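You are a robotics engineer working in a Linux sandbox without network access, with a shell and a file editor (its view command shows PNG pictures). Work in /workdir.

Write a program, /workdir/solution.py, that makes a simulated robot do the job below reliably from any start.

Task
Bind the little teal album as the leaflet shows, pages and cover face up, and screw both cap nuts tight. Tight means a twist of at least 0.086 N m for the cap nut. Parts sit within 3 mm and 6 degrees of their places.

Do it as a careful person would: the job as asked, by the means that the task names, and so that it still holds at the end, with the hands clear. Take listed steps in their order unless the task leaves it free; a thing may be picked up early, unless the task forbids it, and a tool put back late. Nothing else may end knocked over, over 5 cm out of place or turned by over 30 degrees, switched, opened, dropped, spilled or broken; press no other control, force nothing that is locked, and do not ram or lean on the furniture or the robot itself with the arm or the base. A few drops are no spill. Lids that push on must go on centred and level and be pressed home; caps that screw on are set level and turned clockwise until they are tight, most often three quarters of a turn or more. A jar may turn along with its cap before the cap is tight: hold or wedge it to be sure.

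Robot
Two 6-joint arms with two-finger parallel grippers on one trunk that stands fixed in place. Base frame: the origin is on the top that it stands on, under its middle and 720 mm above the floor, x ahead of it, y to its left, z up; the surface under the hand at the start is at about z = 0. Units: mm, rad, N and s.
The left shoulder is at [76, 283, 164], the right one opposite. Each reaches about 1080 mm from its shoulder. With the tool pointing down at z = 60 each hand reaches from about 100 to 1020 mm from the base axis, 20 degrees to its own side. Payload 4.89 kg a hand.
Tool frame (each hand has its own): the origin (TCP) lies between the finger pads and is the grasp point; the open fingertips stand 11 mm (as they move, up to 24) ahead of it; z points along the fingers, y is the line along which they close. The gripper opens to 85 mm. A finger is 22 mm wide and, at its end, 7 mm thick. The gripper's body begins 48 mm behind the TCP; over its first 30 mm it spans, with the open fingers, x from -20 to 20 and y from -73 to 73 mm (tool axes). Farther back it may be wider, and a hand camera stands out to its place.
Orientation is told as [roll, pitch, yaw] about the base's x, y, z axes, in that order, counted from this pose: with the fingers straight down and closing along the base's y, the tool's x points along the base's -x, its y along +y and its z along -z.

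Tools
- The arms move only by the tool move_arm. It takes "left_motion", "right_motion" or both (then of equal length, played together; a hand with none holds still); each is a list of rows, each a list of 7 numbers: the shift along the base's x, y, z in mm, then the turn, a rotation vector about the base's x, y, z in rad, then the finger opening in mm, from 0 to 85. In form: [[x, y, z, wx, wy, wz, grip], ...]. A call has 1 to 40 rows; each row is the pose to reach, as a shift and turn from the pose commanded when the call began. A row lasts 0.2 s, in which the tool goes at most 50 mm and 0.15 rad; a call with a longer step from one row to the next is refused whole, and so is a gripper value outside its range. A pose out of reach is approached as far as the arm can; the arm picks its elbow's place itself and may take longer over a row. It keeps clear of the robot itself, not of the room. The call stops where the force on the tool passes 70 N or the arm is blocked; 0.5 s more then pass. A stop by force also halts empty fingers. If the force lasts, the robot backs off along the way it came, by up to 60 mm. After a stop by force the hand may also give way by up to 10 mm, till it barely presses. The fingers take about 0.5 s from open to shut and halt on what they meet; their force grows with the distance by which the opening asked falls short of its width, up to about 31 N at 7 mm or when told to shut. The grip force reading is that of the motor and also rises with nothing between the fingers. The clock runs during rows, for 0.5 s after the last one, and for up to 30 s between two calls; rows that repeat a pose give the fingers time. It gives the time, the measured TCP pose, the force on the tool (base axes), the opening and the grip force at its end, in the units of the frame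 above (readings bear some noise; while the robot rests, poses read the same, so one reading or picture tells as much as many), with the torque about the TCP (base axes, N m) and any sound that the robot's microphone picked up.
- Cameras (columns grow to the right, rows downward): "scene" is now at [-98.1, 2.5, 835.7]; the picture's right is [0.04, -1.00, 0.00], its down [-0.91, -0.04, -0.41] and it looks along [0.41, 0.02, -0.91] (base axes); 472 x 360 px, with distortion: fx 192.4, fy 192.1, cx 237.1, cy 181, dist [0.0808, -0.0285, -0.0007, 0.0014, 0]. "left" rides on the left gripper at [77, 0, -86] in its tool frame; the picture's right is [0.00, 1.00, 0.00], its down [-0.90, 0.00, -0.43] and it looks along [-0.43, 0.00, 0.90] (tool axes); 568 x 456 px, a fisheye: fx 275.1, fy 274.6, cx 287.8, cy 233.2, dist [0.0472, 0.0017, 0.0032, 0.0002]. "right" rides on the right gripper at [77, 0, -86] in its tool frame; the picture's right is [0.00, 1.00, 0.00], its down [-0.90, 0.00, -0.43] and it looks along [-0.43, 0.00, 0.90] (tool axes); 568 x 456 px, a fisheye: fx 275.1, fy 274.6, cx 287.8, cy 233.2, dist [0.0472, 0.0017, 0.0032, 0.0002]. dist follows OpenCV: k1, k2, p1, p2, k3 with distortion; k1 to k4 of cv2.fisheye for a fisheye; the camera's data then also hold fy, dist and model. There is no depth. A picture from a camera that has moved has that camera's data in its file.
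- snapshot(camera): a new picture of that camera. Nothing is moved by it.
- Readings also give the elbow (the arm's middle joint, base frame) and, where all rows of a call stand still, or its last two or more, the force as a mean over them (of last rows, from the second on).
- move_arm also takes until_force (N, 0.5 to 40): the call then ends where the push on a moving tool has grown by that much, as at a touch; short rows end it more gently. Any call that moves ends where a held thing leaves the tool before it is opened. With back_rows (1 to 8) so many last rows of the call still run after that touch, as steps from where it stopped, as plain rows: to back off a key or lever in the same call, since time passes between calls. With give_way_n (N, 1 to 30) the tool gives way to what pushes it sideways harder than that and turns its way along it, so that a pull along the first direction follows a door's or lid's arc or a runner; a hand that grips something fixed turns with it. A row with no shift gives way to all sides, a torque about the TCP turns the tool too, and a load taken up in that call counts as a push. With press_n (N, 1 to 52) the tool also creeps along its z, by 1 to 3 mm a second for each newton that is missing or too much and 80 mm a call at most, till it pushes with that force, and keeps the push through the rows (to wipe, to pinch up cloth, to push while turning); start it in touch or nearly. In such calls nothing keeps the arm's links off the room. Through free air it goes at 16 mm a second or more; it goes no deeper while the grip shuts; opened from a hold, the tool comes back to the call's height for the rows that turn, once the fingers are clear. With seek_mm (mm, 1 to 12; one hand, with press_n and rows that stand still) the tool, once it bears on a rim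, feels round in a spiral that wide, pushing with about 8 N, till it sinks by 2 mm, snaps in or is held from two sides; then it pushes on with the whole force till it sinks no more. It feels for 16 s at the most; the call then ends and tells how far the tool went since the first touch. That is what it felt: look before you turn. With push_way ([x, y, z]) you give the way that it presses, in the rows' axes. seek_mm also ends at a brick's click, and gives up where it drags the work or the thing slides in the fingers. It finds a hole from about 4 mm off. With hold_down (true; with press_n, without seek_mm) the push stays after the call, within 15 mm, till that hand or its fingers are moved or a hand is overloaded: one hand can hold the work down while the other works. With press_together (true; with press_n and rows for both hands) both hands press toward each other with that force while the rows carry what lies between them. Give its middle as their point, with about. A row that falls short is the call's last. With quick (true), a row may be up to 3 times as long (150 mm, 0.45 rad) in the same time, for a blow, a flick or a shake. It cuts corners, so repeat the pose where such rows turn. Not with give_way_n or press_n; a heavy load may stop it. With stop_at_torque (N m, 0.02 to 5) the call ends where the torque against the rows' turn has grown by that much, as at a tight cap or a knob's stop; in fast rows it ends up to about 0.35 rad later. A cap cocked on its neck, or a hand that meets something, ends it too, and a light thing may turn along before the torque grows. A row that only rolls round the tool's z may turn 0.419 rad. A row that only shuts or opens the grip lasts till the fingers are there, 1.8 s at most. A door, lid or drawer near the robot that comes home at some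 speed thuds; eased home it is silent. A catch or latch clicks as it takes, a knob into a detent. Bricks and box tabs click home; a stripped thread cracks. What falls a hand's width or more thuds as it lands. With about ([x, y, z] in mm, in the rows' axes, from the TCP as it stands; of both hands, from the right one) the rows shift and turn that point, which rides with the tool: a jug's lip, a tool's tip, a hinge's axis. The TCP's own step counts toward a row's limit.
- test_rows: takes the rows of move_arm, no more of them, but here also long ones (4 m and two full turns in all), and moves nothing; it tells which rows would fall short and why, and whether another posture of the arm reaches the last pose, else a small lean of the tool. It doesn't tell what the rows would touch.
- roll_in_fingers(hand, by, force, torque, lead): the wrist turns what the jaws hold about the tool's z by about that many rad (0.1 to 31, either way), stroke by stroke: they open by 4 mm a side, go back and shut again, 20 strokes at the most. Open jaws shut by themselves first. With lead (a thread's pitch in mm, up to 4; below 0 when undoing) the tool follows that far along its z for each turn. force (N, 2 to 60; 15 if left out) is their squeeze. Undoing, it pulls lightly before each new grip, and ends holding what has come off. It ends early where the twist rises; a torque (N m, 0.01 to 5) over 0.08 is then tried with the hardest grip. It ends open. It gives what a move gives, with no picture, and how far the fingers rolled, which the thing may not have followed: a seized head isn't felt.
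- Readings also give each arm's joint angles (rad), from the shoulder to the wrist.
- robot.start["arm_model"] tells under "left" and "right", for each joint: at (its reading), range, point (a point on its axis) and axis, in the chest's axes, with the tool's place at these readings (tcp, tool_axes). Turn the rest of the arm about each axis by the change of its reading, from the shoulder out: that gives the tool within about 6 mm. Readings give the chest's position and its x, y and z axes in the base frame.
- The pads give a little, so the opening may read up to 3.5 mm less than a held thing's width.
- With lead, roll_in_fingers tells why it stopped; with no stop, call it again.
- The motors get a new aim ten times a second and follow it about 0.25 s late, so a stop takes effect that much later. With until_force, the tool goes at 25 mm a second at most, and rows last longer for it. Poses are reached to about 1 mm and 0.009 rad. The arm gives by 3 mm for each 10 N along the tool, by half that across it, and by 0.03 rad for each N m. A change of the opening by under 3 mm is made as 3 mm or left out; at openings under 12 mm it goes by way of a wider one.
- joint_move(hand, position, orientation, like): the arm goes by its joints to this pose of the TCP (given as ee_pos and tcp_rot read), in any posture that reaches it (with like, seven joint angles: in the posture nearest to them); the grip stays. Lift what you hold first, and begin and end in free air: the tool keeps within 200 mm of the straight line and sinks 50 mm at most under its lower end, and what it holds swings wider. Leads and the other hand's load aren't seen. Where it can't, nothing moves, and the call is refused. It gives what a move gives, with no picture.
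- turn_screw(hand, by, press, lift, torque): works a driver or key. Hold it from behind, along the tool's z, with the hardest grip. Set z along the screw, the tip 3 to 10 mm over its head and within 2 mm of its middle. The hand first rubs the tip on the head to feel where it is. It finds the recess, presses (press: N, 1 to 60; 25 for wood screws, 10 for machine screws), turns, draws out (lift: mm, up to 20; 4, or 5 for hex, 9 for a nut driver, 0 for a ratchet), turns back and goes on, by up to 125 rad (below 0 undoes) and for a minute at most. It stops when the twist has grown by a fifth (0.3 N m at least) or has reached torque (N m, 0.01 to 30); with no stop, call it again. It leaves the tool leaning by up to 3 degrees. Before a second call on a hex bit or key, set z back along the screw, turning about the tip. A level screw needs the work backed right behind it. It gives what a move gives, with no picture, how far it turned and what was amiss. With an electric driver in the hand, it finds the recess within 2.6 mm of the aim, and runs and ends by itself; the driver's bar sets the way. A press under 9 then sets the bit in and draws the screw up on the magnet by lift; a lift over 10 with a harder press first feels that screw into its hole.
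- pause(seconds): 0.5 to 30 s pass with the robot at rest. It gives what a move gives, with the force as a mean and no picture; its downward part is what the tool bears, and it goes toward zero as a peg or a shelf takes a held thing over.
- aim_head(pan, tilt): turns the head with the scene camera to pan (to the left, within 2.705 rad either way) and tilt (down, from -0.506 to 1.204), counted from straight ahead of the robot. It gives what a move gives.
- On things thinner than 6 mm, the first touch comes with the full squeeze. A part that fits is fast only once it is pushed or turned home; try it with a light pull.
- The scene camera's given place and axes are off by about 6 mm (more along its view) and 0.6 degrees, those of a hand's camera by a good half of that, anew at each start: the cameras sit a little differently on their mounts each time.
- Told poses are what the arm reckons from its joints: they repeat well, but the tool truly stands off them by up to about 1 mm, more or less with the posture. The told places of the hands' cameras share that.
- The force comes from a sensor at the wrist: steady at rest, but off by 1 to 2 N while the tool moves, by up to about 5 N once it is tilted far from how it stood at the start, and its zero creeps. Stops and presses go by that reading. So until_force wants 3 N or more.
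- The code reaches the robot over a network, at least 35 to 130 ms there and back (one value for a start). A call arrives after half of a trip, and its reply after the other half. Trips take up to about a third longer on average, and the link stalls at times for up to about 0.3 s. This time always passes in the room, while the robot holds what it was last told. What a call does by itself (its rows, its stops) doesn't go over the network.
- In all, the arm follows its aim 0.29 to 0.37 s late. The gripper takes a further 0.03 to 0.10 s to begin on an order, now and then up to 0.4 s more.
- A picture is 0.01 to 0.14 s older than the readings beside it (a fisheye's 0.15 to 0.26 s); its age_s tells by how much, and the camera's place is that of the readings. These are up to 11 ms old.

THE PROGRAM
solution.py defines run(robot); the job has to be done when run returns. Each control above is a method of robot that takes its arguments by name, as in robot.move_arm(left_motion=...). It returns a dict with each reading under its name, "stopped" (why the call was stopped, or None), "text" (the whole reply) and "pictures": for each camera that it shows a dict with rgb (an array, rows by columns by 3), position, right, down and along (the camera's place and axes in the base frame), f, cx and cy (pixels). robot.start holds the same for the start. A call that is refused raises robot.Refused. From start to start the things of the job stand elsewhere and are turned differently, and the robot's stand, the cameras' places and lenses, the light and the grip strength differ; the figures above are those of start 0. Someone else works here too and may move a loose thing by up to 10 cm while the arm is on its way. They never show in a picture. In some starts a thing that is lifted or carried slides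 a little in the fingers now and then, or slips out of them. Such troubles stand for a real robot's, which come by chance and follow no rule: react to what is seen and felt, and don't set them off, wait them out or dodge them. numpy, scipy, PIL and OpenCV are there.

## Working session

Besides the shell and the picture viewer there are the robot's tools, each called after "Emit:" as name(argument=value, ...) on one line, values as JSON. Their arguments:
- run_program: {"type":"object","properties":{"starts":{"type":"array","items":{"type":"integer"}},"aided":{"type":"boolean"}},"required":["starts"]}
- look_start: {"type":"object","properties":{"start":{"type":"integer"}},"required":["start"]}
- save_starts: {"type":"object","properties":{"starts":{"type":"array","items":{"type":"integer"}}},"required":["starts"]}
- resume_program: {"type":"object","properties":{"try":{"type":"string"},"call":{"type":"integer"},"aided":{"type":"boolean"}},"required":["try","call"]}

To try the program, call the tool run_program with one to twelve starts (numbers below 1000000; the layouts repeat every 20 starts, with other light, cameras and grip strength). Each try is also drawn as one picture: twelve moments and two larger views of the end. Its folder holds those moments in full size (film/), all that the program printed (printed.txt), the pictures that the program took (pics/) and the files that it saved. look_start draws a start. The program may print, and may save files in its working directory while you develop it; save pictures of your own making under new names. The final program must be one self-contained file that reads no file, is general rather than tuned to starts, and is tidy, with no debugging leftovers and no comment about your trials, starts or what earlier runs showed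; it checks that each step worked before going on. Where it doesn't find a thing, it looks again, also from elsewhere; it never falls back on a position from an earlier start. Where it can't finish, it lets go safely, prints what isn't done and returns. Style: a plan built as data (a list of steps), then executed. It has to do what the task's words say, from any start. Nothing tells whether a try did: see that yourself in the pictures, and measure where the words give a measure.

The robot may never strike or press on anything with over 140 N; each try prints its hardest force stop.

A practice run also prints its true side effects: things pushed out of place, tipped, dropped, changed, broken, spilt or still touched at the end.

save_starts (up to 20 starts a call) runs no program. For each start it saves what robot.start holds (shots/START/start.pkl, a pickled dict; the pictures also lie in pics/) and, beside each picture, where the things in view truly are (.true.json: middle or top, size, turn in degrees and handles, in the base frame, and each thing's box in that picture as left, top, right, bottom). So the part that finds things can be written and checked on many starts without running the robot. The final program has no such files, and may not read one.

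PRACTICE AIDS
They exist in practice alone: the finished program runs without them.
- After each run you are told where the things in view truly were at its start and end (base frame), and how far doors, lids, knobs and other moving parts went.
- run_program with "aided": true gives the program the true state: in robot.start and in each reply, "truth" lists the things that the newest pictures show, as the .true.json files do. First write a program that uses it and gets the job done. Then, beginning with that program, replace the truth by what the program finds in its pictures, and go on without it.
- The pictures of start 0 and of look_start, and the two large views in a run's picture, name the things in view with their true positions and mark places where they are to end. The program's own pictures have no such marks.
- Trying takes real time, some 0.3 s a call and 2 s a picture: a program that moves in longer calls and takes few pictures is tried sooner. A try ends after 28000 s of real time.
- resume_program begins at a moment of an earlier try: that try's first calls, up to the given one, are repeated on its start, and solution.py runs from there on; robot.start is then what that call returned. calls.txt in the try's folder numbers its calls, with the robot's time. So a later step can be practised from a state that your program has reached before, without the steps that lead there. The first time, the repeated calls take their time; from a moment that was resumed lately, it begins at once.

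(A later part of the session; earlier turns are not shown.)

```bash
cd /workdir && wc -l src/*.py && cat src/10_geometry.py src/20_vision.py
```

```text
  230 src/10_geometry.py
  262 src/20_vision.py
  238 src/30_finding.py
  180 src/40_hand.py
  340 src/50_bench.py
  622 src/60_job.py
 1872 total
"""Bind the teal album: stack its leaves on the two posts and screw the cap nuts tight.

Everything is located with the hand cameras, by fitting the parts' known outlines to the
pictures. Lengths are in mm and angles in rad; a pose is a 4 x 4 matrix in the base frame.
"""
import itertools
import re
from collections import Counter
from dataclasses import dataclass, replace
from functools import cache, cached_property

import cv2
import numpy as np
from scipy.spatial.transform import Rotation


class Mishap(Exception):
    """Something went amiss that another try may put right."""


# ---------------------------------------------------------------- geometry

UP = np.array([0.0, 0.0, 1.0])
FINGERS_DOWN = np.diag([-1.0, 1.0, -1.0])
inverse = np.linalg.inv


def frame(origin=(0, 0, 0), axes=np.eye(3)):
    pose = np.eye(4)
    pose[:3, :3], pose[:3, 3] = axes, origin
    return pose


def placed(pose, points):
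    """Points given in a pose's own axes, in the outer frame."""
    return np.asarray(points, float) @ pose[:3, :3].T + pose[:3, 3]


def turn(vector):
    return Rotation.from_rotvec(vector).as_matrix()


def turn_between(first, second):
    return Rotation.from_matrix(second[:3, :3] @ first[:3, :3].T).as_rotvec()


def shifted(pose, shift):
    return frame(pose[:3, 3] + shift, pose[:3, :3])


def at_height(pose, z):
    return frame((pose[0, 3], pose[1, 3], z), pose[:3, :3])


def level(origin, heading):
    return frame(origin, turn(UP * heading))


def unit(vectors):
    return vectors / (np.linalg.norm(vectors, axis=-1, keepdims=True) + 1e-12)


def wrapped(angle):
    return (angle + np.pi) % (2 * np.pi) - np.pi


def lean_to(direction):
    """The smallest turn that takes the vertical to this direction."""
    return unit(np.cross(UP, direction)) * np.arccos(np.clip(direction[2], -1, 1))


def tilt_of(pose):
    return float(np.arccos(min(1.0, abs(pose[2, 2]))))


def heading_of(pose):
    return float(np.arctan2(pose[1, 0], pose[0, 0]))


def tool_pose(origin, yaw, lean=(0, 0, 0)):
    """Fingers down, then leaned, then turned about the vertical."""
    return frame(origin, turn(UP * yaw) @ turn(lean) @ FINGERS_DOWN)


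def yaw_and_lean(tool):
    lean = lean_to(-tool[:3, 2])
    yaw = heading_of(turn(-lean) @ tool[:3, :3] @ FINGERS_DOWN)
    return yaw, turn(-UP * yaw) @ lean


def advanced(tool, distance):
    return tool @ frame((0, 0, distance))


def grid(*axes):
    return np.array(list(itertools.product(*axes)), float)


def ring(count):
    angles = np.arange(count) * 2 * np.pi / count
    return np.stack([np.cos(angles), np.sin(angles), 0 * angles], 1)


@dataclass
class Box:
    pose: np.ndarray
    half: np.ndarray

    @staticmethod
    def spanning(pose, x, y, z):
        limits = np.array([x, y, z], float)
        return Box(pose @ frame(limits.mean(1)), np.ptp(limits, axis=1) / 2)

    def distance(self, points):
        """Distance of the points from the box, negative inside it."""
        beyond = np.abs(placed(inverse(self.pose), points)) - self.half
        return np.linalg.norm(np.maximum(beyond, 0), axis=-1) + np.minimum(beyond.max(-1), 0)

    def widened(self, margin):
        return Box(self.pose, self.half + (margin, margin, 0))

    def corners(self):
        return placed(self.pose, grid((-1, 1), (-1, 1), (-1, 1)) * self.half)

    def entry(self, starts, rays):
        """After how many ray lengths each ray enters the box; infinite where it misses."""
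        starts, rays = placed(inverse(self.pose), starts), rays @ self.pose[:3, :3] + 1e-9
        first, second = (-self.half - starts) / rays, (self.half - starts) / rays
        enter, leave = np.minimum(first, second).max(-1), np.maximum(first, second).min(-1)
        return np.where((enter < leave) & (enter > 0), enter, np.inf)


# ---------------------------------------------------------------- the kit

@dataclass(frozen=True)
class Kind:
    """A part's shape. Its frame lies in the middle of its top face: x along it, y toward
    the spine, z up. Its tint is its colour as seen beside the grey of the board; `pallor`
    tells how far its edges show by brightness rather than by colour. A round part has
    `bevels`: how far below its top and above its foot its wall ends."""
    name: str
    length: float
    width: float
    thickness: float
    tint: tuple
    pallor: float
    hole_y: float = None
    relief: float = 0.0
    bevels: tuple = None


BACK = Kind("back cover", 134, 57, 3, (-0.59, 0.02, -0.03), 0.1)
FRONT = Kind("front cover", 134, 57, 3, (-0.59, 0.02, -0.03), 0.15, hole_y=20)
YELLOW = Kind("yellow page", 130, 56, 2, (0.22, -0.90, 0.41), 0.4, hole_y=20, relief=3)
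PINK = Kind("pink page", 130, 56, 2, (0.33, 0.05, 0.50), 0.6, hole_y=20, relief=3)
CREAM = Kind("cream page", 130, 56, 2, (0.11, -0.16, 0.72), 1.0, hole_y=20)
SPACER = Kind("spacer strip", 130, 14, 3, (0.25, -0.32, 0.27), 0.7, hole_y=0)
NUT = Kind("cap nut", 18, 18, 12, (0.32, -1.15, -0.15), 1.0, bevels=(3.5, 1.5))
UPTURNED_NUT = replace(NUT, bevels=(0.3, 3.0))
POST = Kind("post", 5, 5, 9, (0.25, -1.0, 0.1), 1.0, bevels=(0.0, 0.0))
BOARD = Kind("board", 880, 240, 6, (0.0, 0.0, 0.0), 0.3)

HOLE_X, HOLE_RADIUS = 40.0, 3.1
POST_Y, POST_HEIGHT = 20.0, 24.0
NUT_DOME, THREAD_PITCH = NUT.bevels[0], 0.8
LEAFLET_LENGTH, LEAFLET_DEPTH, LEAFLET_HEIGHT, LEAFLET_LEAN = 420.0, 193.0, 300.0, 0.44

# The board's make: where the back cover sits in its frame, and its rests (x, y, length).
JIG_Y = -40.0
RESTS = [(side * x, 55, 50) for side in (-1, 1) for x in (120, 220)] + [
    (-290, 45, 50), (-390, 45, 50), (280, -50, 50), (380, -50, 50),
    (290, 50, 12), (390, 50, 12), (-120, -50, 12), (-220, -50, 12)]
REST_WIDTH, REST_HEIGHT = 8.0, 10.0


@dataclass(eq=False)
class Part:
    kind: Kind
    pose: np.ndarray
    score: float = 0.0
    failures: int = 0
    tipped: int = 0    # a nut's quarter turns from upright; its pose is level even so, with x along a lying axis

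    @property
    def middle(self):
        return self.pose[:3, 3]

    def box(self):
        kind = self.kind
        return Box.spanning(self.pose, (-kind.length / 2, kind.length / 2),
                            (-kind.width / 2, kind.width / 2), (-kind.thickness, kind.relief))

    def underside(self):
        kind = self.kind
        if kind is NUT:
            return placed(self.pose, ring(12) * kind.width / 2 - UP * kind.thickness)
        return placed(self.pose, grid(np.linspace(-0.5, 0.5, 27) * kind.length,
                                      np.linspace(-0.5, 0.5, 9) * kind.width, [-kind.thickness]))

    def holes(self):
        return placed(self.pose, grid((-HOLE_X, HOLE_X), [self.kind.hole_y], [0]))


# ---------------------------------------------------------------- the gripper

FINGER_WIDTH, FINGER_THICKNESS = 22.0, 7.0


def tip_reach(opening):
    """How far the fingertips stand ahead of the TCP: they swing on an arc."""
    return np.sqrt(53.5 ** 2 - ((opening - 14) / 2) ** 2) - 29.4


@cache
def finger_points(opening):
    """Points on the fingers' tips and outer sides, in the tool frame."""
    gap, tip = opening / 2, tip_reach(opening)
    across = np.linspace(-0.5, 0.5, 5) * FINGER_WIDTH
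    profile = ((0, 0), (FINGER_THICKNESS / 2, 0), (FINGER_THICKNESS, 0), (11, 14), (15, 24), (21, 34))
    return np.array([(x, side * (gap + out), tip - back)
                     for side in (-1, 1) for out, back in profile for x in across])


BODY_POINTS = np.vstack([
    grid((-20, 20), (-73, -40, 40, 73), (-45, -75)),
    grid((60, 100), (-22, 22), (-72, -115)),
    grid((-42, 0, 42), (-42, 0, 42), (-100, -160, -220, -280)),
])


# ---------------------------------------------------------------- pictures

def tint_of(rgb, grey):
    """Redness, blueness and brightness of colours, as logs relative to the board's grey."""
    logs = np.log((np.maximum(rgb, 0) + 4) / (grey + 4))
    return np.stack([logs[..., 0] - logs[..., 1], logs[..., 2] - logs[..., 1], logs.mean(-1)], -1)


def likeness(tints, kind):
    """From 0 to 1: how much these tints look like that kind of part."""
    red, blue, _ = kind.tint
    spread = (0.07 + 0.2 * abs(red), 0.07 + 0.3 * abs(blue),
              1.0 if kind.bevels else 0.22 if kind is CREAM else 0.4)
    return np.exp(-0.5 * (((tints - kind.tint) / spread) ** 2).sum(-1))


class Eye:
    """A hand camera: where it sits on the tool, as told and in truth, and its colour cast."""

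    def __init__(self, mount):
        self.mount = mount
        self.error = np.eye(4)
        self.grey, self.doubt = np.array([95.0, 105.0, 113.0]), 0.22

    def learn_grey(self, views):
        self.grey, self.doubt = np.median([view.grey for view in views], 0), 0.08


def told_camera(picture):
    axes = np.stack([picture["right"], picture["down"], picture["along"]], 1)
    return frame(picture["position"], Rotation.from_matrix(axes).as_matrix())


class View:
    """One picture from a hand camera."""

    def __init__(self, picture, eye, opening):
        self.rgb = np.asarray(picture["rgb"], np.float32)
        self.told = told_camera(picture)
        self.focal = np.array([picture["f"], picture["fy"]])
        self.centre = np.array([picture["cx"], picture["cy"]])
        self.lens = np.r_[np.asarray(picture["dist"], float)[3::-1], 1.0]
        self.eye, self.opening = eye, opening

    @cached_property
    def grey(self):
        """The board's colour in this picture: the commonest dull colour below the camera."""
        _, colours, seen = self.plan(BOARD.thickness, 4, 160)
        red, blue, bright = tint_of(colours[seen], self.eye.grey).T
        dull = colours[seen][(np.abs(red) < self.eye.doubt) & (np.abs(blue) < 0.8 * self.eye.doubt) & (np.abs(bright) < 0.6)]
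        return np.median(dull, 0) if len(dull) > 200 else self.eye.grey

    @property
    def camera(self):
        return self.told @ self.eye.error

    @property
    def tool(self):
        return self.told @ inverse(self.eye.mount)

    def project(self, points):
        local = placed(inverse(self.camera), points)
        angle = np.arctan2(np.linalg.norm(local[..., :2], axis=-1), local[..., 2])
        radius = angle * np.polyval(self.lens, angle ** 2)
        return self.centre + self.focal * unit(local[..., :2]) * radius[..., None]

    def pixels(self, spots):
        spots = np.atleast_2d(np.asarray(spots, np.float32).T).T
        sheet = spots.reshape(-1, spots.shape[-2], 2)
        found = cv2.remap(self.rgb, sheet, None, cv2.INTER_CUBIC, borderMode=cv2.BORDER_REPLICATE)
        return found.reshape(*spots.shape[:-1], 3)

    def colours(self, points):
        return self.pixels(self.project(points))

    def sees(self, points, screens=()):
        """Which points lie in the picture, not hidden by the gripper or the given boxes."""
        spots = self.project(points)
        size = np.array(self.rgb.shape[1::-1])
        seen = ((spots > 4) & (spots < size - 5)).all(-1)
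        seen &= np.linalg.norm((spots - self.centre) / self.focal, axis=-1) < 1.08
        eye = self.camera[:3, 3]
        for box in [*self.gripper(), *screens]:
            seen &= box.entry(eye, points - eye) >= 1
        return seen

    def facing(self, pose):
        """How squarely the face at this pose is turned to the camera, from -1 to 1."""
        return unit(self.camera[:3, 3] - pose[:3, 3]) @ pose[:3, 2]

    def gripper(self):
        tool, gap, tip = self.tool, self.opening / 2 + 0.8, tip_reach(self.opening)
        boxes = [Box.spanning(tool, (-22, 22), (-45, 45), (-120, -54))]
        for side in (-1, 1):
            for x, y, z in ((12.5, (gap, gap + 8), (tip - 15, tip + 1.5)),
                            (12.5, (gap, gap + 14), (tip - 42, tip - 15)),
                            (21, (gap, gap + 33), (tip - 62, tip - 36)),
                            (21, (min(gap, 18), 75), (-70, tip - 50))):
                boxes.append(Box.spanning(tool, (-x, x), side * np.array(y), z))
        return boxes

    def plan(self, z, step, reach=260):
        """The picture redrawn from straight above on a level plane: points, colours, seen."""
        offsets = np.arange(-reach, reach + step, step)
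        x, y = np.meshgrid(offsets + self.camera[0, 3], offsets + self.camera[1, 3])
        points = np.stack([x, y, np.full_like(x, z)], -1)
        return points, self.colours(points), self.sees(points)


# ---------------------------------------------------------------- fitting outlines

def flat_outline(kind):
    """Points on the top face's rim and holes, the way out of the face at each, and which
    side (0 to 3) or hole (4, 5) each belongs to."""
    points, outward, groups = [], [], []
    along = np.linspace(-1, 1, 32) * (kind.length / 2 - 3)
    across = np.linspace(-1, 1, 14 if kind.width > 20 else 6) * (kind.width / 2 - 2.5)
    for index, side in enumerate((-1, 1)):
        rims = [(grid(along, [side * kind.width / 2], [0]), [0, side, 0], index),
                (grid([side * kind.length / 2], across, [0]), [side, 0, 0], 2 + index)]
        if kind.hole_y is not None:
            rims.append((ring(12) * HOLE_RADIUS + [side * HOLE_X, kind.hole_y, 0], -ring(12), 4 + index))
        for rim, way, group in rims:
            points.append(rim)
            outward.append(np.broadcast_to(way, rim.shape))
            groups.append(np.full(len(rim), group))
    return np.concatenate(points), np.concatenate(outward), np.concatenate(groups)


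def round_outline(kind, eye):
    """A round part's silhouette from this place (in its own frame): points, way out, way along."""
    radius, top, bottom = kind.width / 2, -kind.bevels[0], kind.bevels[1] - kind.thickness
    wall_seen = ring(32) @ eye > radius
    points, along = [], []
    for z, face_seen in ((top, eye[2] > top), (bottom, eye[2] < bottom)):
        rim = ring(32)[wall_seen != face_seen]
        points.append(rim * radius + UP * z)
        along.append(np.cross(UP, rim))
    distance = np.hypot(*eye[:2])
    if distance > 4 * radius:
        for side in (-1, 1):
            angle = np.arctan2(eye[1], eye[0]) + side * np.arccos(radius / distance)
            points.append(grid([radius * np.cos(angle)], [radius * np.sin(angle)],
                               np.linspace(bottom + 1.5, top - 1.5, 5)))
            along.append(np.tile(UP, (5, 1)))
    points = np.concatenate(points)
    return points, unit(points - UP * (top + bottom) / 2), np.concatenate(along)


def outline(kind, pose, view):
    """A part's outline in the base frame. Where a side face shows, the edge is blurred:
    `blur` is that face's width in pixels."""
    eye = placed(inverse(pose), view.camera[:3, 3])
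    if kind.bevels:
        points, outward, along = round_outline(kind, eye)
        groups, blur = np.zeros(len(points), int), np.zeros(len(points))
    else:
        points, outward, groups = flat_outline(kind)
        along = np.cross(UP, outward)
        facing = np.maximum(0, ((eye - points) * outward).sum(1))
        blur = kind.thickness * view.focal[0] * facing / ((eye - points) ** 2).sum(1)
        points = points - UP * (0.3 * kind.thickness * (facing > 0))[:, None]
    return placed(pose, points), outward @ pose[:3, :3].T, along @ pose[:3, :3].T, groups, blur


def find_edges(view, kind, points, outward, along, reach):
    """Look up to `reach` pixels across each outline point for the place where the part's
    colour ends. Gives those places, the directions looked along and the contrast there."""
    spots = view.project(points)
    tangent = unit(view.project(points + 0.1 * along) - spots)
    normal = tangent[:, ::-1] * [1, -1]
    normal *= np.sign(((view.project(points + 0.1 * outward) - spots) * normal).sum(1))[:, None]
    steps = np.arange(-reach - 3, reach + 3.1, 0.25)
    line = spots[:, None] + steps[:, None] * normal[:, None]
    profile = sum(view.pixels(line + k * tangent[:, None]) for k in (-1, 0, 1)) / 3
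    like = likeness(tint_of(profile, view.grey), kind)[:, steps < reach - 2.5]
    own = like >= 0.7 * np.percentile(like, 85)
    if kind.bevels:
        profile = 300 * (profile + 2) / (profile + 2).sum(-1, keepdims=True)
    grey = unit(view.grey)
    profile = profile - (1 - kind.pallor) * (profile @ grey)[..., None] * grey
    colour = np.median(profile[:, steps < reach - 2.5][own], 0)
    away = np.linalg.norm(profile - colour, axis=-1)
    middle = np.arange(12, len(steps) - 12)
    score = (away[:, middle + 4] - away[:, middle - 4]) \
        / (1 + (away[:, middle - 10] / (0.22 * np.linalg.norm(colour))) ** 4) \
        * np.exp(-0.5 * (steps[middle] / (1.2 * reach)) ** 2)
    best, rows = middle[score.argmax(1)], np.arange(len(points))
    near = profile[rows[:, None], best[:, None] + np.arange(-12, 13)]
    away = np.linalg.norm(near - near[:, 1:5].mean(1, keepdims=True), axis=-1)
    rise = away[:, 10:-4] - away[:, 4:-10]
    peak = rise[:, 1:-1].argmax(1) + 1
    before, at, after = rise[rows, peak - 1], rise[rows, peak], rise[rows, peak + 1]
    fraction = np.clip(0.5 * (before - after) / np.minimum(before - 2 * at + after, -1e-6), -1, 1)
    offset = steps[best] + 0.25 * (peak - 5 + fraction)
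    return spots + offset[:, None] * normal, normal, np.minimum(at, 2 * score.max(1))


@dataclass
class Fit:
    """An outline laid on pictures. `support` is the share of its visible points that met
    an edge, overall and for each side and hole; `seen` is the share of it in view."""
    pose: np.ndarray
    support: float
    sides: np.ndarray
    seen: float


FIXED = 1e-4
LOOSE = (6.0, 6.0, 6.0, 0.2, 0.2, 0.2)
LYING = (10.0, 10.0, FIXED, FIXED, FIXED, 0.1)
ADRIFT = (100.0, 100.0, FIXED, FIXED, FIXED, 0.2)
HELD = (0.5, 0.3, 0.4, 0.01, 0.005, 0.008)
SLIDING = (6.0, 0.4, 6.0, 0.03, 0.2, 0.01)
SINKING = (0.3, 0.4, 6.0, FIXED, FIXED, FIXED)
THREADED = (0.4, 0.4, 3.0, 0.05, 0.03, 0.008)


def fit_outline(kind, pose, views, reaches=(8, 5, 3, 2), freedom=LOOSE, screens=(), eye=None):
    """Move the pose till the part's outline lies on the edges in all views. `freedom` is how
    far it may be off, along and about its own axes. With `eye`, that camera's mounting is
    fitted too. Shiny brass looks larger or smaller with the light, so its size is left free."""
    freedom, swell = ((*freedom[:3], FIXED, FIXED, FIXED), 1.0) if kind.bevels else (freedom, FIXED)
    stiffness = 1 / np.r_[freedom, [5.0] * 3 + [0.01] * 3 if eye else [1e-6] * 6, swell] ** 2
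    travel, axes = np.zeros(13), pose[:3, :3]
    for reach in reaches:
        rows, misses, contrasts, groups, blurs, total = [], [], [], [], [], 0
        for view in views:
            points, outward, along, group, blur = outline(kind, pose, view)
            seen = view.sees(points, screens)
            total = max(total, len(points))
            if seen.sum() < 6:
                continue
            points = points[seen]
            edges, normal, contrast = find_edges(view, kind, points, outward[seen], along[seen], reach)
            spots, camera = view.project(points), view.camera
            slope = np.stack([((view.project(points + 0.05 * axis) - spots) * normal).sum(1) / 0.05
                              for axis in np.eye(3)], 1)
            rows.append(np.hstack([slope @ axes, np.cross(points - pose[:3, 3], slope) @ axes, -slope @ camera[:3, :3],
                                   -np.cross(points - camera[:3, 3], slope) @ camera[:3, :3], np.ones((len(points), 1))]))
            misses.append(((edges - spots) * normal).sum(1) - travel[12])
            contrasts.append(contrast)
            groups.append(group[seen])
            blurs.append(blur[seen])
        if not rows:
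            return Fit(pose, 0.0, np.zeros(6), 0.0)
        seen = max(map(len, rows)) / total
        rows, misses, contrasts, groups, blurs = map(np.concatenate, (rows, misses, contrasts, groups, blurs))
        trust, step = np.clip((contrasts - 4) / 16, 0, 1) / (1 + blurs ** 2), np.zeros(13)
        for scale in np.geomspace(reach, 0.25 * reach, 8):
            weight = 2 * trust / (1 + ((misses - rows @ step) / (scale + 0.3 * blurs)) ** 2) ** 2
            step = np.linalg.solve((rows.T * weight) @ rows + np.diag(stiffness),
                                   (rows.T * weight) @ misses - stiffness * travel)
        travel += step
        pose = frame(pose[:3, 3] + axes @ step[:3], turn(axes @ step[3:6]) @ pose[:3, :3])
        if eye:
            eye.error = eye.error @ frame(step[6:9], turn(step[9:12]))
    met = (np.abs(misses - rows @ step) < 0.9 + 0.4 * blurs) & (contrasts > 7) & (abs(travel[12]) < 1.6)
    sides = np.array([met[groups == k].mean() if (groups == k).sum() > 2 else np.nan for k in range(6)])
    return Fit(pose, float(met.mean()), sides, seen)
```

```bash
cd /workdir && cat src/30_finding.py src/40_hand.py
```

```text
# ---------------------------------------------------------------- finding parts

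PLAN_STEP = 2.0
PLAN_HEIGHT = 13.0


def peaks(scores, spacing, count, floor):
    """Row and column of the highest local maxima."""
    tops = cv2.dilate(scores, np.ones((spacing, spacing), np.uint8))
    found = np.argwhere((scores >= tops) & (scores > floor))
    return [tuple(spot) for spot in found[np.argsort(-scores[tuple(found.T)])][:count]]


def mean_under(image, mask):
    return cv2.filter2D(image, -1, (mask / mask.sum()).astype(np.float32), borderType=cv2.BORDER_CONSTANT)


def patch_hints(kind, points, like):
    """Poses at which a patch of the part's colour and size stands out from what is round it."""
    offsets = np.arange(-42, 43) * PLAN_STEP
    x, y = np.meshgrid(offsets, offsets)
    headings = [0.0] if kind is NUT else np.arange(36) * np.pi / 36
    scores = []
    for heading in headings:
        cos, sin = np.cos(heading), np.sin(heading)
        beyond = np.maximum(np.abs(x * cos + y * sin) - kind.length / 2, np.abs(y * cos - x * sin) - kind.width / 2)
        if kind is NUT:
            beyond = np.hypot(x, y) - kind.width / 2
        scores.append(mean_under(like, beyond < -1) - 1.2 * mean_under(like, (beyond > 3) & (beyond < 10)))
    best, which = np.max(scores, 0), np.argmax(scores, 0)
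    return [Part(kind, level(points[spot] + UP * NUT_DOME * (kind is NUT), headings[which[spot]]), best[spot])
            for spot in peaks(best, 11, 4, 0.1)]


def hole_hints(points, like, brightness):
    """Poses of a strip between two dark holes: on wood, its colour does not show it."""
    depth = cv2.GaussianBlur(brightness, None, 2.5) - cv2.GaussianBlur(brightness, None, 0.6)
    scores = depth * cv2.GaussianBlur(like, None, 2.0)
    hints = []
    for first, second in itertools.combinations(peaks(scores, 7, 25, 0.015), 2):
        span = points[second] - points[first]
        line = np.linspace(first, second, 24)[3:-3].round().astype(int)
        between = np.percentile(like[tuple(line.T)], 25)
        if abs(np.linalg.norm(span) - 2 * HOLE_X) < 12 and between > 0.3:
            hints.append(Part(SPACER, level(points[first] + span / 2, np.arctan2(span[1], span[0])),
                              4 * between * min(scores[first], scores[second])))
    return sorted(hints, key=lambda hint: -hint.score)[:3]


def hints_in(view, kind):
    points, colours, seen = view.plan(PLAN_HEIGHT, PLAN_STEP)
    tints = tint_of(colours, view.grey).astype(np.float32)
    like = (likeness(tints, kind) * seen).astype(np.float32)
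    hints = patch_hints(kind, points, like)
    if kind is SPACER:
        hints += hole_hints(points, like, tints[..., 2].copy())
    return hints


def face_marks(kind):
    """Points of the top face that bear its plain colour, and points that must not."""
    if kind is NUT:
        return grid((-5, -2.5, 0, 2.5, 5), (-5, -2.5, 0, 2.5, 5), [-1]), np.zeros((0, 3))
    along = (-60, -52, -28, -20, -12, -4, 4, 12, 20, 28, 52, 60)
    if kind is SPACER:
        return grid(along, (-3, 3), [0]), grid((-HOLE_X, HOLE_X), [0], [-0.5])
    plain, marks = grid(along, (16, 23), [0]), grid((-HOLE_X, HOLE_X), [POST_Y], [0])
    middle = grid((-24, -12, 0, 12, 24), (-18, -9, 0), [0])
    if kind is BACK:
        return middle, grid((-HOLE_X, HOLE_X), [POST_Y], (POST_HEIGHT - 6, POST_HEIGHT - 2))
    if kind is FRONT:
        return plain, np.vstack([marks, marks, middle])
    if kind.relief:
        return plain, np.vstack([marks, grid((-40, 0, 40), (-16, -2), [kind.relief])])
    return plain, marks


def face_match(kind, pose, views, screens=()):
    """From 0 to 1: how well the face at this pose shows the part's colour and print."""
    plain, marks = (placed(pose, points) for points in face_marks(kind))
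    matches = []
    for view in views:
        seen = view.sees(plain, screens)
        if seen.mean() < 0.3 or view.facing(pose) < 0.3:
            continue
        tints = tint_of(view.colours(plain[seen]), view.grey)
        own, spread = np.median(tints, 0), (0.16, 0.2, 0.35)
        if kind is NUT:
            shine = np.ptp(np.percentile(tints[:, 2], (20, 80)))
            match = min(1.0, shine / 0.35) * min(1.0, 1.2 * np.mean(tints[:, 1] < 0.5 * own[1]))
        else:
            match = np.mean(np.linalg.norm((tints - own) / spread, axis=1) < 1)
        match *= min(1.0, 2 * np.sqrt(likeness(own, kind)))
        shown = marks[view.sees(marks, screens)] if len(marks) else marks
        if len(shown):
            tints = tint_of(view.colours(shown), view.grey)
            match *= 0.3 + 0.7 * np.mean(np.clip(np.linalg.norm((tints - own) / spread, axis=1) - 0.3, 0, 1))
        matches.append(match)
    return float(np.mean(matches)) if matches else 0.0


def nearest_views(pose, views, count=3):
    showing = [view for view in views if view.sees(placed(pose, grid((-8, 8), (-8, 8), [0]))).mean() > 0.6]
    return sorted(showing, key=lambda view: np.linalg.norm(view.camera[:3, 3] - pose[:3, 3]))[:count]


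def measured(kind, pose, views, reaches=(8, 5, 3, 2), freedom=LOOSE, screens=()):
    """The part fitted to the views from this first guess, with a score from 0 to 1."""
    fit = fit_outline(kind, pose, views, reaches, freedom, screens)
    return Part(kind, fit.pose, fit.support * face_match(kind, fit.pose, views, screens) * min(1.0, 2 * fit.seen))


def shows_thread(pose, views):
    """Whether the nut's upper face is its flat foot with the dark thread, not its shiny dome."""
    votes = []
    for view in views:
        rim, middle = (tint_of(view.colours(placed(pose, radius * ring(12))), view.grey)[:, 2] for radius in (6.0, 1.2))
        votes.append(np.ptp(np.percentile(rim, (15, 85))) < 0.3 and np.median(rim) - np.median(middle) > 0.5)
    return np.mean(votes) >= 0.5


def stands_out(pose, views):
    """From 0 to 1: how much of a ring round the nut is plainly less yellow than the nut itself."""
    shares = []
    for view in views:
        own, round_it = (tint_of(view.colours(placed(pose, radius * ring(16) - 3 * UP)), view.grey)[:, 1] for radius in (3, 15))
        shares.append(np.mean(round_it > 0.6 * np.median(own)))
    return float(np.mean(shares))


def on_its_side(pose, views, screens):
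    """The nut as it would lie on its side near this pose."""
    lying = frame((NUT.thickness / 2, 0, NUT.width / 2 - NUT.thickness), turn((0, np.pi / 2, 0)))
    fits = {heading: fit_outline(UPTURNED_NUT, level(pose[:3, 3], heading) @ lying, views, (7, 5, 3, 2), (1, 6, 6), screens)
            for heading in np.arange(16) * np.pi / 8}
    heading, fit = max(fits.items(), key=lambda item: item[1].support)
    pose = fit.pose @ inverse(lying)
    score = fit.support * fit.seen * face_match(NUT, pose, views, screens) * stands_out(pose, views) ** 2
    return Part(NUT, pose, score, tipped=1)


def sighted(kind, pose, views, reaches=(8, 5, 3, 2), screens=()):
    """The loose part as measured from this guess; a nut may be upside down or on its side."""
    part = measured(kind, pose, views, reaches, screens=screens)
    if kind is not NUT or not views:
        return part
    fit = fit_outline(UPTURNED_NUT, pose, views, reaches, screens=screens)
    if fit.support > 0.6 and shows_thread(fit.pose, views):
        return Part(NUT, fit.pose, fit.support * min(1.0, 2 * fit.seen), tipped=2)
    if part.score < 0.6 and shows_thread(pose, views):
        return Part(NUT, pose, 0.4, tipped=2)    # glare on the flat foot may hide its outline
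    if part.score < 0.72 and face_match(NUT, part.pose, views, screens) > 0.4:
        lying = on_its_side(at_height(part.pose, pose[2, 3]), views, screens)
        return lying if lying.score > part.score + 0.1 else part
    return part


def in_fingers(expected, view):
    """The held part as the view shows it: where it is expected, unless it has plainly slid.
    One view does not tell how far off a nut is, so a nut is taken to slide only up or down."""
    kind = expected.kind

    def fitted(pose, reaches, freedom):
        fit = fit_outline(kind, pose, [view], reaches, freedom)
        return Part(kind, fit.pose, float(np.nanmean(fit.sides)))
    best = steady = fitted(expected.pose, (2.5, 2), HELD)
    pivot = frame(placed(view.tool, (0, 0, tip_reach(view.opening) - 3)), view.tool[:3, :3])
    slides, freedom = ([(0, 0)], SINKING) if kind is NUT \
        else (grid((0, -7, 7, -15, 15), (0, -0.12, 0.12, -0.26, 0.26, -0.45, 0.45)), SLIDING)
    for shift, pitch in sorted(slides, key=lambda slide: abs(slide[0]) + 50 * abs(slide[1])):
        if best.score > 0.76:
            break
        guess = pivot @ frame((shift, 0, 0), turn((0, pitch, 0))) @ inverse(pivot) @ expected.pose
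        slid = fitted(fitted(guess, (9, 6, 4, 3), freedom).pose, (2, 2), freedom)
        if slid.score > max(best.score, steady.score + 0.12, 0.55):
            best = slid
    return best


def examined(hint, views, screens):
    """The best of the ways in which the part could lie at this hint."""
    kind, views = hint.kind, nearest_views(hint.pose, views, 1 if hint.kind is BACK else 3)
    if kind is NUT:
        turns = [(0, 0, 0)]
    elif kind is SPACER:
        turns = [(0, 0, 0), (0, 0.25, 0), (0, -0.25, 0), (0.9, 0, 0), (-0.9, 0, 0), (1.3, 0, 0), (-1.3, 0, 0)]
    else:
        turns = [(0, 0, 0), (0, 0, np.pi)]
    best = Part(kind, hint.pose)
    for vector in turns:
        part = sighted(kind, hint.pose @ frame(axes=turn(vector)), views, (9, 7, 5, 3, 2), screens)
        if part.score > best.score and -3 < part.middle[2] < 45:
            best = part
        if best.score > 0.8:
            break
    return best


def same_place(first, second):
    local = placed(inverse(first.pose), second.middle)
    return abs(local[0]) < 0.4 * first.kind.length + 5 and abs(local[1]) < 0.5 * first.kind.width + 2 \
        and (first.kind is NUT or abs(first.pose[:3, 0] @ second.pose[:3, 0]) > 0.9)


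def find(kind, views, screens=()):
    """All parts of that kind in the views, but for those behind the screens; the surest first."""
    hints = sorted((hint for view in views for hint in hints_in(view, kind)), key=lambda hint: -hint.score)
    found = []
    for hint in hints[:16]:
        if not any(part.score > 0.7 and same_place(part, hint) for part in found):
            found.append(examined(hint, views, screens))
    parts = []
    for part in sorted(found, key=lambda part: -part.score):
        if part.score > 0.1 and not any(same_place(other, part) for other in parts):
            parts.append(part)
    return parts


def find_leaflet(board, views):
    """The middle of the leaflet's foot: a pale strip on the wood behind the board."""
    x, y = np.meshgrid(np.arange(-380, 381, 2.0), np.arange(BOARD.width / 2 + 2, 290, 2.0))
    points = placed(board, np.stack([x, y, np.full_like(x, 2 - BOARD.thickness)], -1))
    pale = []
    for view in views:
        tints = tint_of(view.colours(points), view.grey)
        paleness = np.clip((tints[..., 1] - tints[..., 0] + 0.46) / 0.14, 0, 1)
        pale.append(np.where(view.sees(points), paleness, 1.0))
    pale = np.sort(pale, 0)[:2].mean(0).astype(np.float32)
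    along, behind = np.meshgrid(np.abs(np.arange(-115, 116) * 2.0), np.arange(-15, 16) * 2.0)
    end, strip = LEAFLET_LENGTH / 2, behind > 0
    scores = mean_under(pale, strip & (along < end)) + mean_under(pale, strip & (along < end) & (along > end - 20)) \
        - mean_under(pale, strip & (along > end)) - mean_under(pale, ~strip & (behind > -10) & (along < end))
    row, column = np.unravel_index(scores.argmax(), scores.shape)
    if scores[row, column] < 0.7:
        return None
    return board @ frame((x[row, column], y[row, column], -BOARD.thickness))


# ---------------------------------------------------------------- the hands

WRIST_BEHIND, WRIST_OFFSET, WRIST_LINK = 242.0, 134.0, 100.0
WRIST_NEAREST, FOLD_NEAREST = 205.0, 156.0
WRIST_SWEEP = 2.85
HARDEST_GRIP = 60.0


class Hand:
    """One arm with its gripper and camera."""

    def __init__(self, robot, name):
        self.robot, self.name = robot, name
        self.side = 1 if name == "left" else -1
        self.base = np.array(robot.start["arm_model"][name]["point"][0][:2])
        self.shoulder_height = robot.start["chest position"][2]
        self.reply = robot.start
        self.bias = np.zeros(3)
        self.aim = self.pose
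        self.grip = 85.0
        self.eye = Eye(inverse(self.pose) @ told_camera(robot.start["pictures"][name]))
        self.sightings = []
        self.jig = None      # the back cover's pose, as this hand measures it
        self.unsure = False  # whether that has to be measured anew
        self.load = None     # the part in the fingers, with its pose in the tool frame
        self.outlook = None  # the view of the board's end from where this hand waits

    def reading(self, what):
        return self.reply[f"{self.name}_{what}"]

    @property
    def pose(self):
        axes = Rotation.from_euler("xyz", self.reading("tcp_rot")).as_matrix() @ FINGERS_DOWN
        return frame(self.reading("ee_pos") + self.bias, axes)

    @property
    def opening(self):
        return self.reading("opening")

    def wrist_place(self, tool):
        return tool[:2, 3] - WRIST_BEHIND * tool[:2, 2] - self.base

    def wrist_angle(self, tool):
        """How far the last joint stands from the middle of its range, and the arm's pan."""
        x, y = self.wrist_place(tool)
        pan = np.arctan2(y, x) + self.side * np.arcsin(min(1.0, WRIST_OFFSET / np.hypot(x, y)))
        return wrapped(yaw_and_lean(tool)[0] - pan), pan

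    def upright_over(self, spot):
        """The fingers straight down at the spot, with the wrist in the middle of its range."""
        return tool_pose(spot, self.wrist_angle(frame(spot, FINGERS_DOWN))[1])

    def fold(self, tool):
        """The distance from the shoulder to the forearm's end."""
        pan = self.wrist_angle(tool)[1]
        ahead = np.array([np.cos(pan), np.sin(pan), 0])
        end = tool[:3, 3] - WRIST_BEHIND * tool[:3, 2] + WRIST_LINK * unit(np.cross(np.cross(UP, ahead), tool[:3, 2]))
        return np.hypot(ahead[:2] @ (end[:2] - self.base), end[2] - self.shoulder_height)

    def reaches(self, tool, spare=0.0):
        return np.hypot(*self.wrist_place(tool)) > WRIST_NEAREST + spare and self.fold(tool) > FOLD_NEAREST + spare \
            and abs(self.wrist_angle(tool)[0]) < WRIST_SWEEP - 0.03 * spare

    def hull(self, tool, opening=None):
        """Points round the gripper, the camera and the load, with the tool at this pose."""
        points = [finger_points(self.grip if opening is None else opening), BODY_POINTS]
        return placed(tool, np.vstack(points + ([self.load.box().corners()] if self.load else [])))

    def way(self, start, goal, step, turn_step=0.13):
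        """Poses along the straight line, turning the way that the wrist's range allows."""
        yaws = [sum(self.wrist_angle(pose)) for pose in (start, goal)]
        leans = [yaw_and_lean(pose)[1] for pose in (start, goal)]
        angle = np.hypot(yaws[1] - yaws[0], np.linalg.norm(leans[1] - leans[0]))
        shift = goal[:3, 3] - start[:3, 3]
        count = int(np.ceil(max(np.linalg.norm(shift) / step, angle / turn_step, 0.5)))
        return [tool_pose(start[:3, 3] + t * shift, yaws[0] + t * (yaws[1] - yaws[0]),
                          leans[0] + t * (leans[1] - leans[0])) for t in np.arange(1, count + 1) / count]

    def path(self, goals, step):
        poses = [self.aim]
        for goal in goals:
            poses += self.way(poses[-1], goal, step)
        return poses[1:]

    def rows(self, poses):
        rows, turned = [], np.zeros(3)
        for pose in poses:
            vector = turn_between(self.aim, pose)
            turned = min(vector, vector - 2 * np.pi * unit(vector), key=lambda way: np.linalg.norm(way - turned))
            rows.append([*map(float, pose[:3, 3] - self.aim[:3, 3]), *map(float, turned), float(self.grip)])
        return {f"{self.name}_motion": rows}

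    def can_follow(self, goals):
        """Whether the arm can go through these poses without meeting the robot or a joint's end."""
        poses = self.path(goals, 25.0)
        poses = poses[::-int(np.ceil(len(poses) / 40))][::-1]
        return "fall short" not in self.robot.test_rows(**self.rows(poses))["text"]

    def play(self, poses, **options):
        """Run through the poses. Gives the reason for a stop, or None."""
        while poses:
            count = 1
            while count < min(len(poses), 40) and np.linalg.norm(turn_between(self.aim, poses[count])) < 2.7:
                count += 1
            self.reply = self.robot.move_arm(**self.rows(poses[:count]), **options)
            self.aim, poses = poses[count - 1], poses[count:]
            miss = self.pose[:3, 3] - self.aim[:3, 3]
            if self.reply["stopped"] or np.linalg.norm(miss) > 6:
                self.aim = self.pose
                return self.reply["stopped"] or "fell short"
            if not options:
                self.aim = frame(self.aim[:3, 3] + 0.3 * miss,
                                 turn(0.3 * turn_between(self.aim, self.pose)) @ self.aim[:3, :3])
        return None

    def move(self, *goals, grip=None, step=40.0):
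        """Move through free air and come to rest."""
        self.grip = self.grip if grip is None else grip
        poses = self.path(goals, step)
        stopped = self.play(poses + poses[-1:] * 2)
        if stopped:
            raise Mishap(f"the {self.name} hand was stopped: {stopped}")

    def feel(self, goal, force=3.0, step=1.0):
        """Move slowly toward the goal; True if something was touched on the way."""
        stopped = self.play(self.path([goal], step), until_force=force)
        note("feel", stopped and stopped[:70], desc(self.pose), self.reading("force"))  #DEV
        return stopped is not None

    def settle(self, goal, grip=None):
        """Come down to this pose, and again if the arm stops beside it."""
        nudge = np.zeros(3)
        for _ in range(4):
            self.move(shifted(goal, nudge + UP * 3), shifted(goal, nudge), grip=grip, step=4.0)
            miss = (goal - self.pose)[:3, 3] * (1, 1, 0)
            if np.linalg.norm(miss) < 0.45:
                return
            nudge += 0.5 * miss

    def wipe(self, *shifts):
        """Move sideways through these shifts while pressing down on what is under the fingertips."""
        poses = self.path([shifted(self.aim, shift) for shift in shifts], 3.5)
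        stopped = self.play([self.aim] * 4 + poses + poses[-1:] * 2, press_n=5.0, push_way=[0.0, 0.0, -1.0])
        note("wipe", stopped, desc(self.pose), self.reading("force"))  #DEV
        self.aim = self.pose

    def roll(self, angle, torque):
        """Screw on what stands between the fingers. Gives the angle turned and the torque it withstood."""
        self.reply = self.robot.roll_in_fingers(hand=self.name, by=angle, force=HARDEST_GRIP, torque=torque, lead=THREAD_PITCH)
        self.aim, self.grip, self.load = self.pose, self.opening, None
        stopped = self.reply["stopped"] or ""
        note("roll", self.reply["fingers rolled"], self.reply["strokes"], torque, stopped, desc(self.pose), self.reply.get("sounds", ""))  #DEV
        slipped = re.search(r"at about ([\d.]+) N m", stopped)
        if stopped and not slipped and "torque asked for" not in stopped:
            raise Mishap(f"the {self.name} hand could not turn the cap nut: {stopped}")
        return self.reply["fingers rolled"], float(slipped[1]) if slipped else torque if stopped else 0.0

        self.grip = opening
        self.play([self.aim] * 4)

    @property
    def holding(self):
        return self.load is not None and self.opening > self.grip + 1.2

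    def look(self):
        picture = self.robot.snapshot(camera=self.name)["pictures"][self.name]
        self.sightings.append((shifted(self.pose, -self.bias), told_camera(picture)))
        return View(picture, self.eye, self.opening)

    def reconcile(self):
        """Tie the pose readings to the cameras' told places, which are the steadier of the two."""
        system = np.vstack([np.hstack([tool[:3, :3], np.eye(3)]) for tool, _ in self.sightings])
        gaps = np.concatenate([camera[:3, 3] - tool[:3, 3] for tool, camera in self.sightings])
        found = np.linalg.solve(system.T @ system + np.diag([0, 0, 0, 0.1, 0.1, 1.0]), system.T @ gaps)
        axes = Rotation.from_matrix([tool[:3, :3].T @ camera[:3, :3] for tool, camera in self.sightings])
        self.eye.mount = frame(found[:3], axes.mean().as_matrix())
        self.aim, self.bias = shifted(self.aim, found[3:] - self.bias), found[3:]
```

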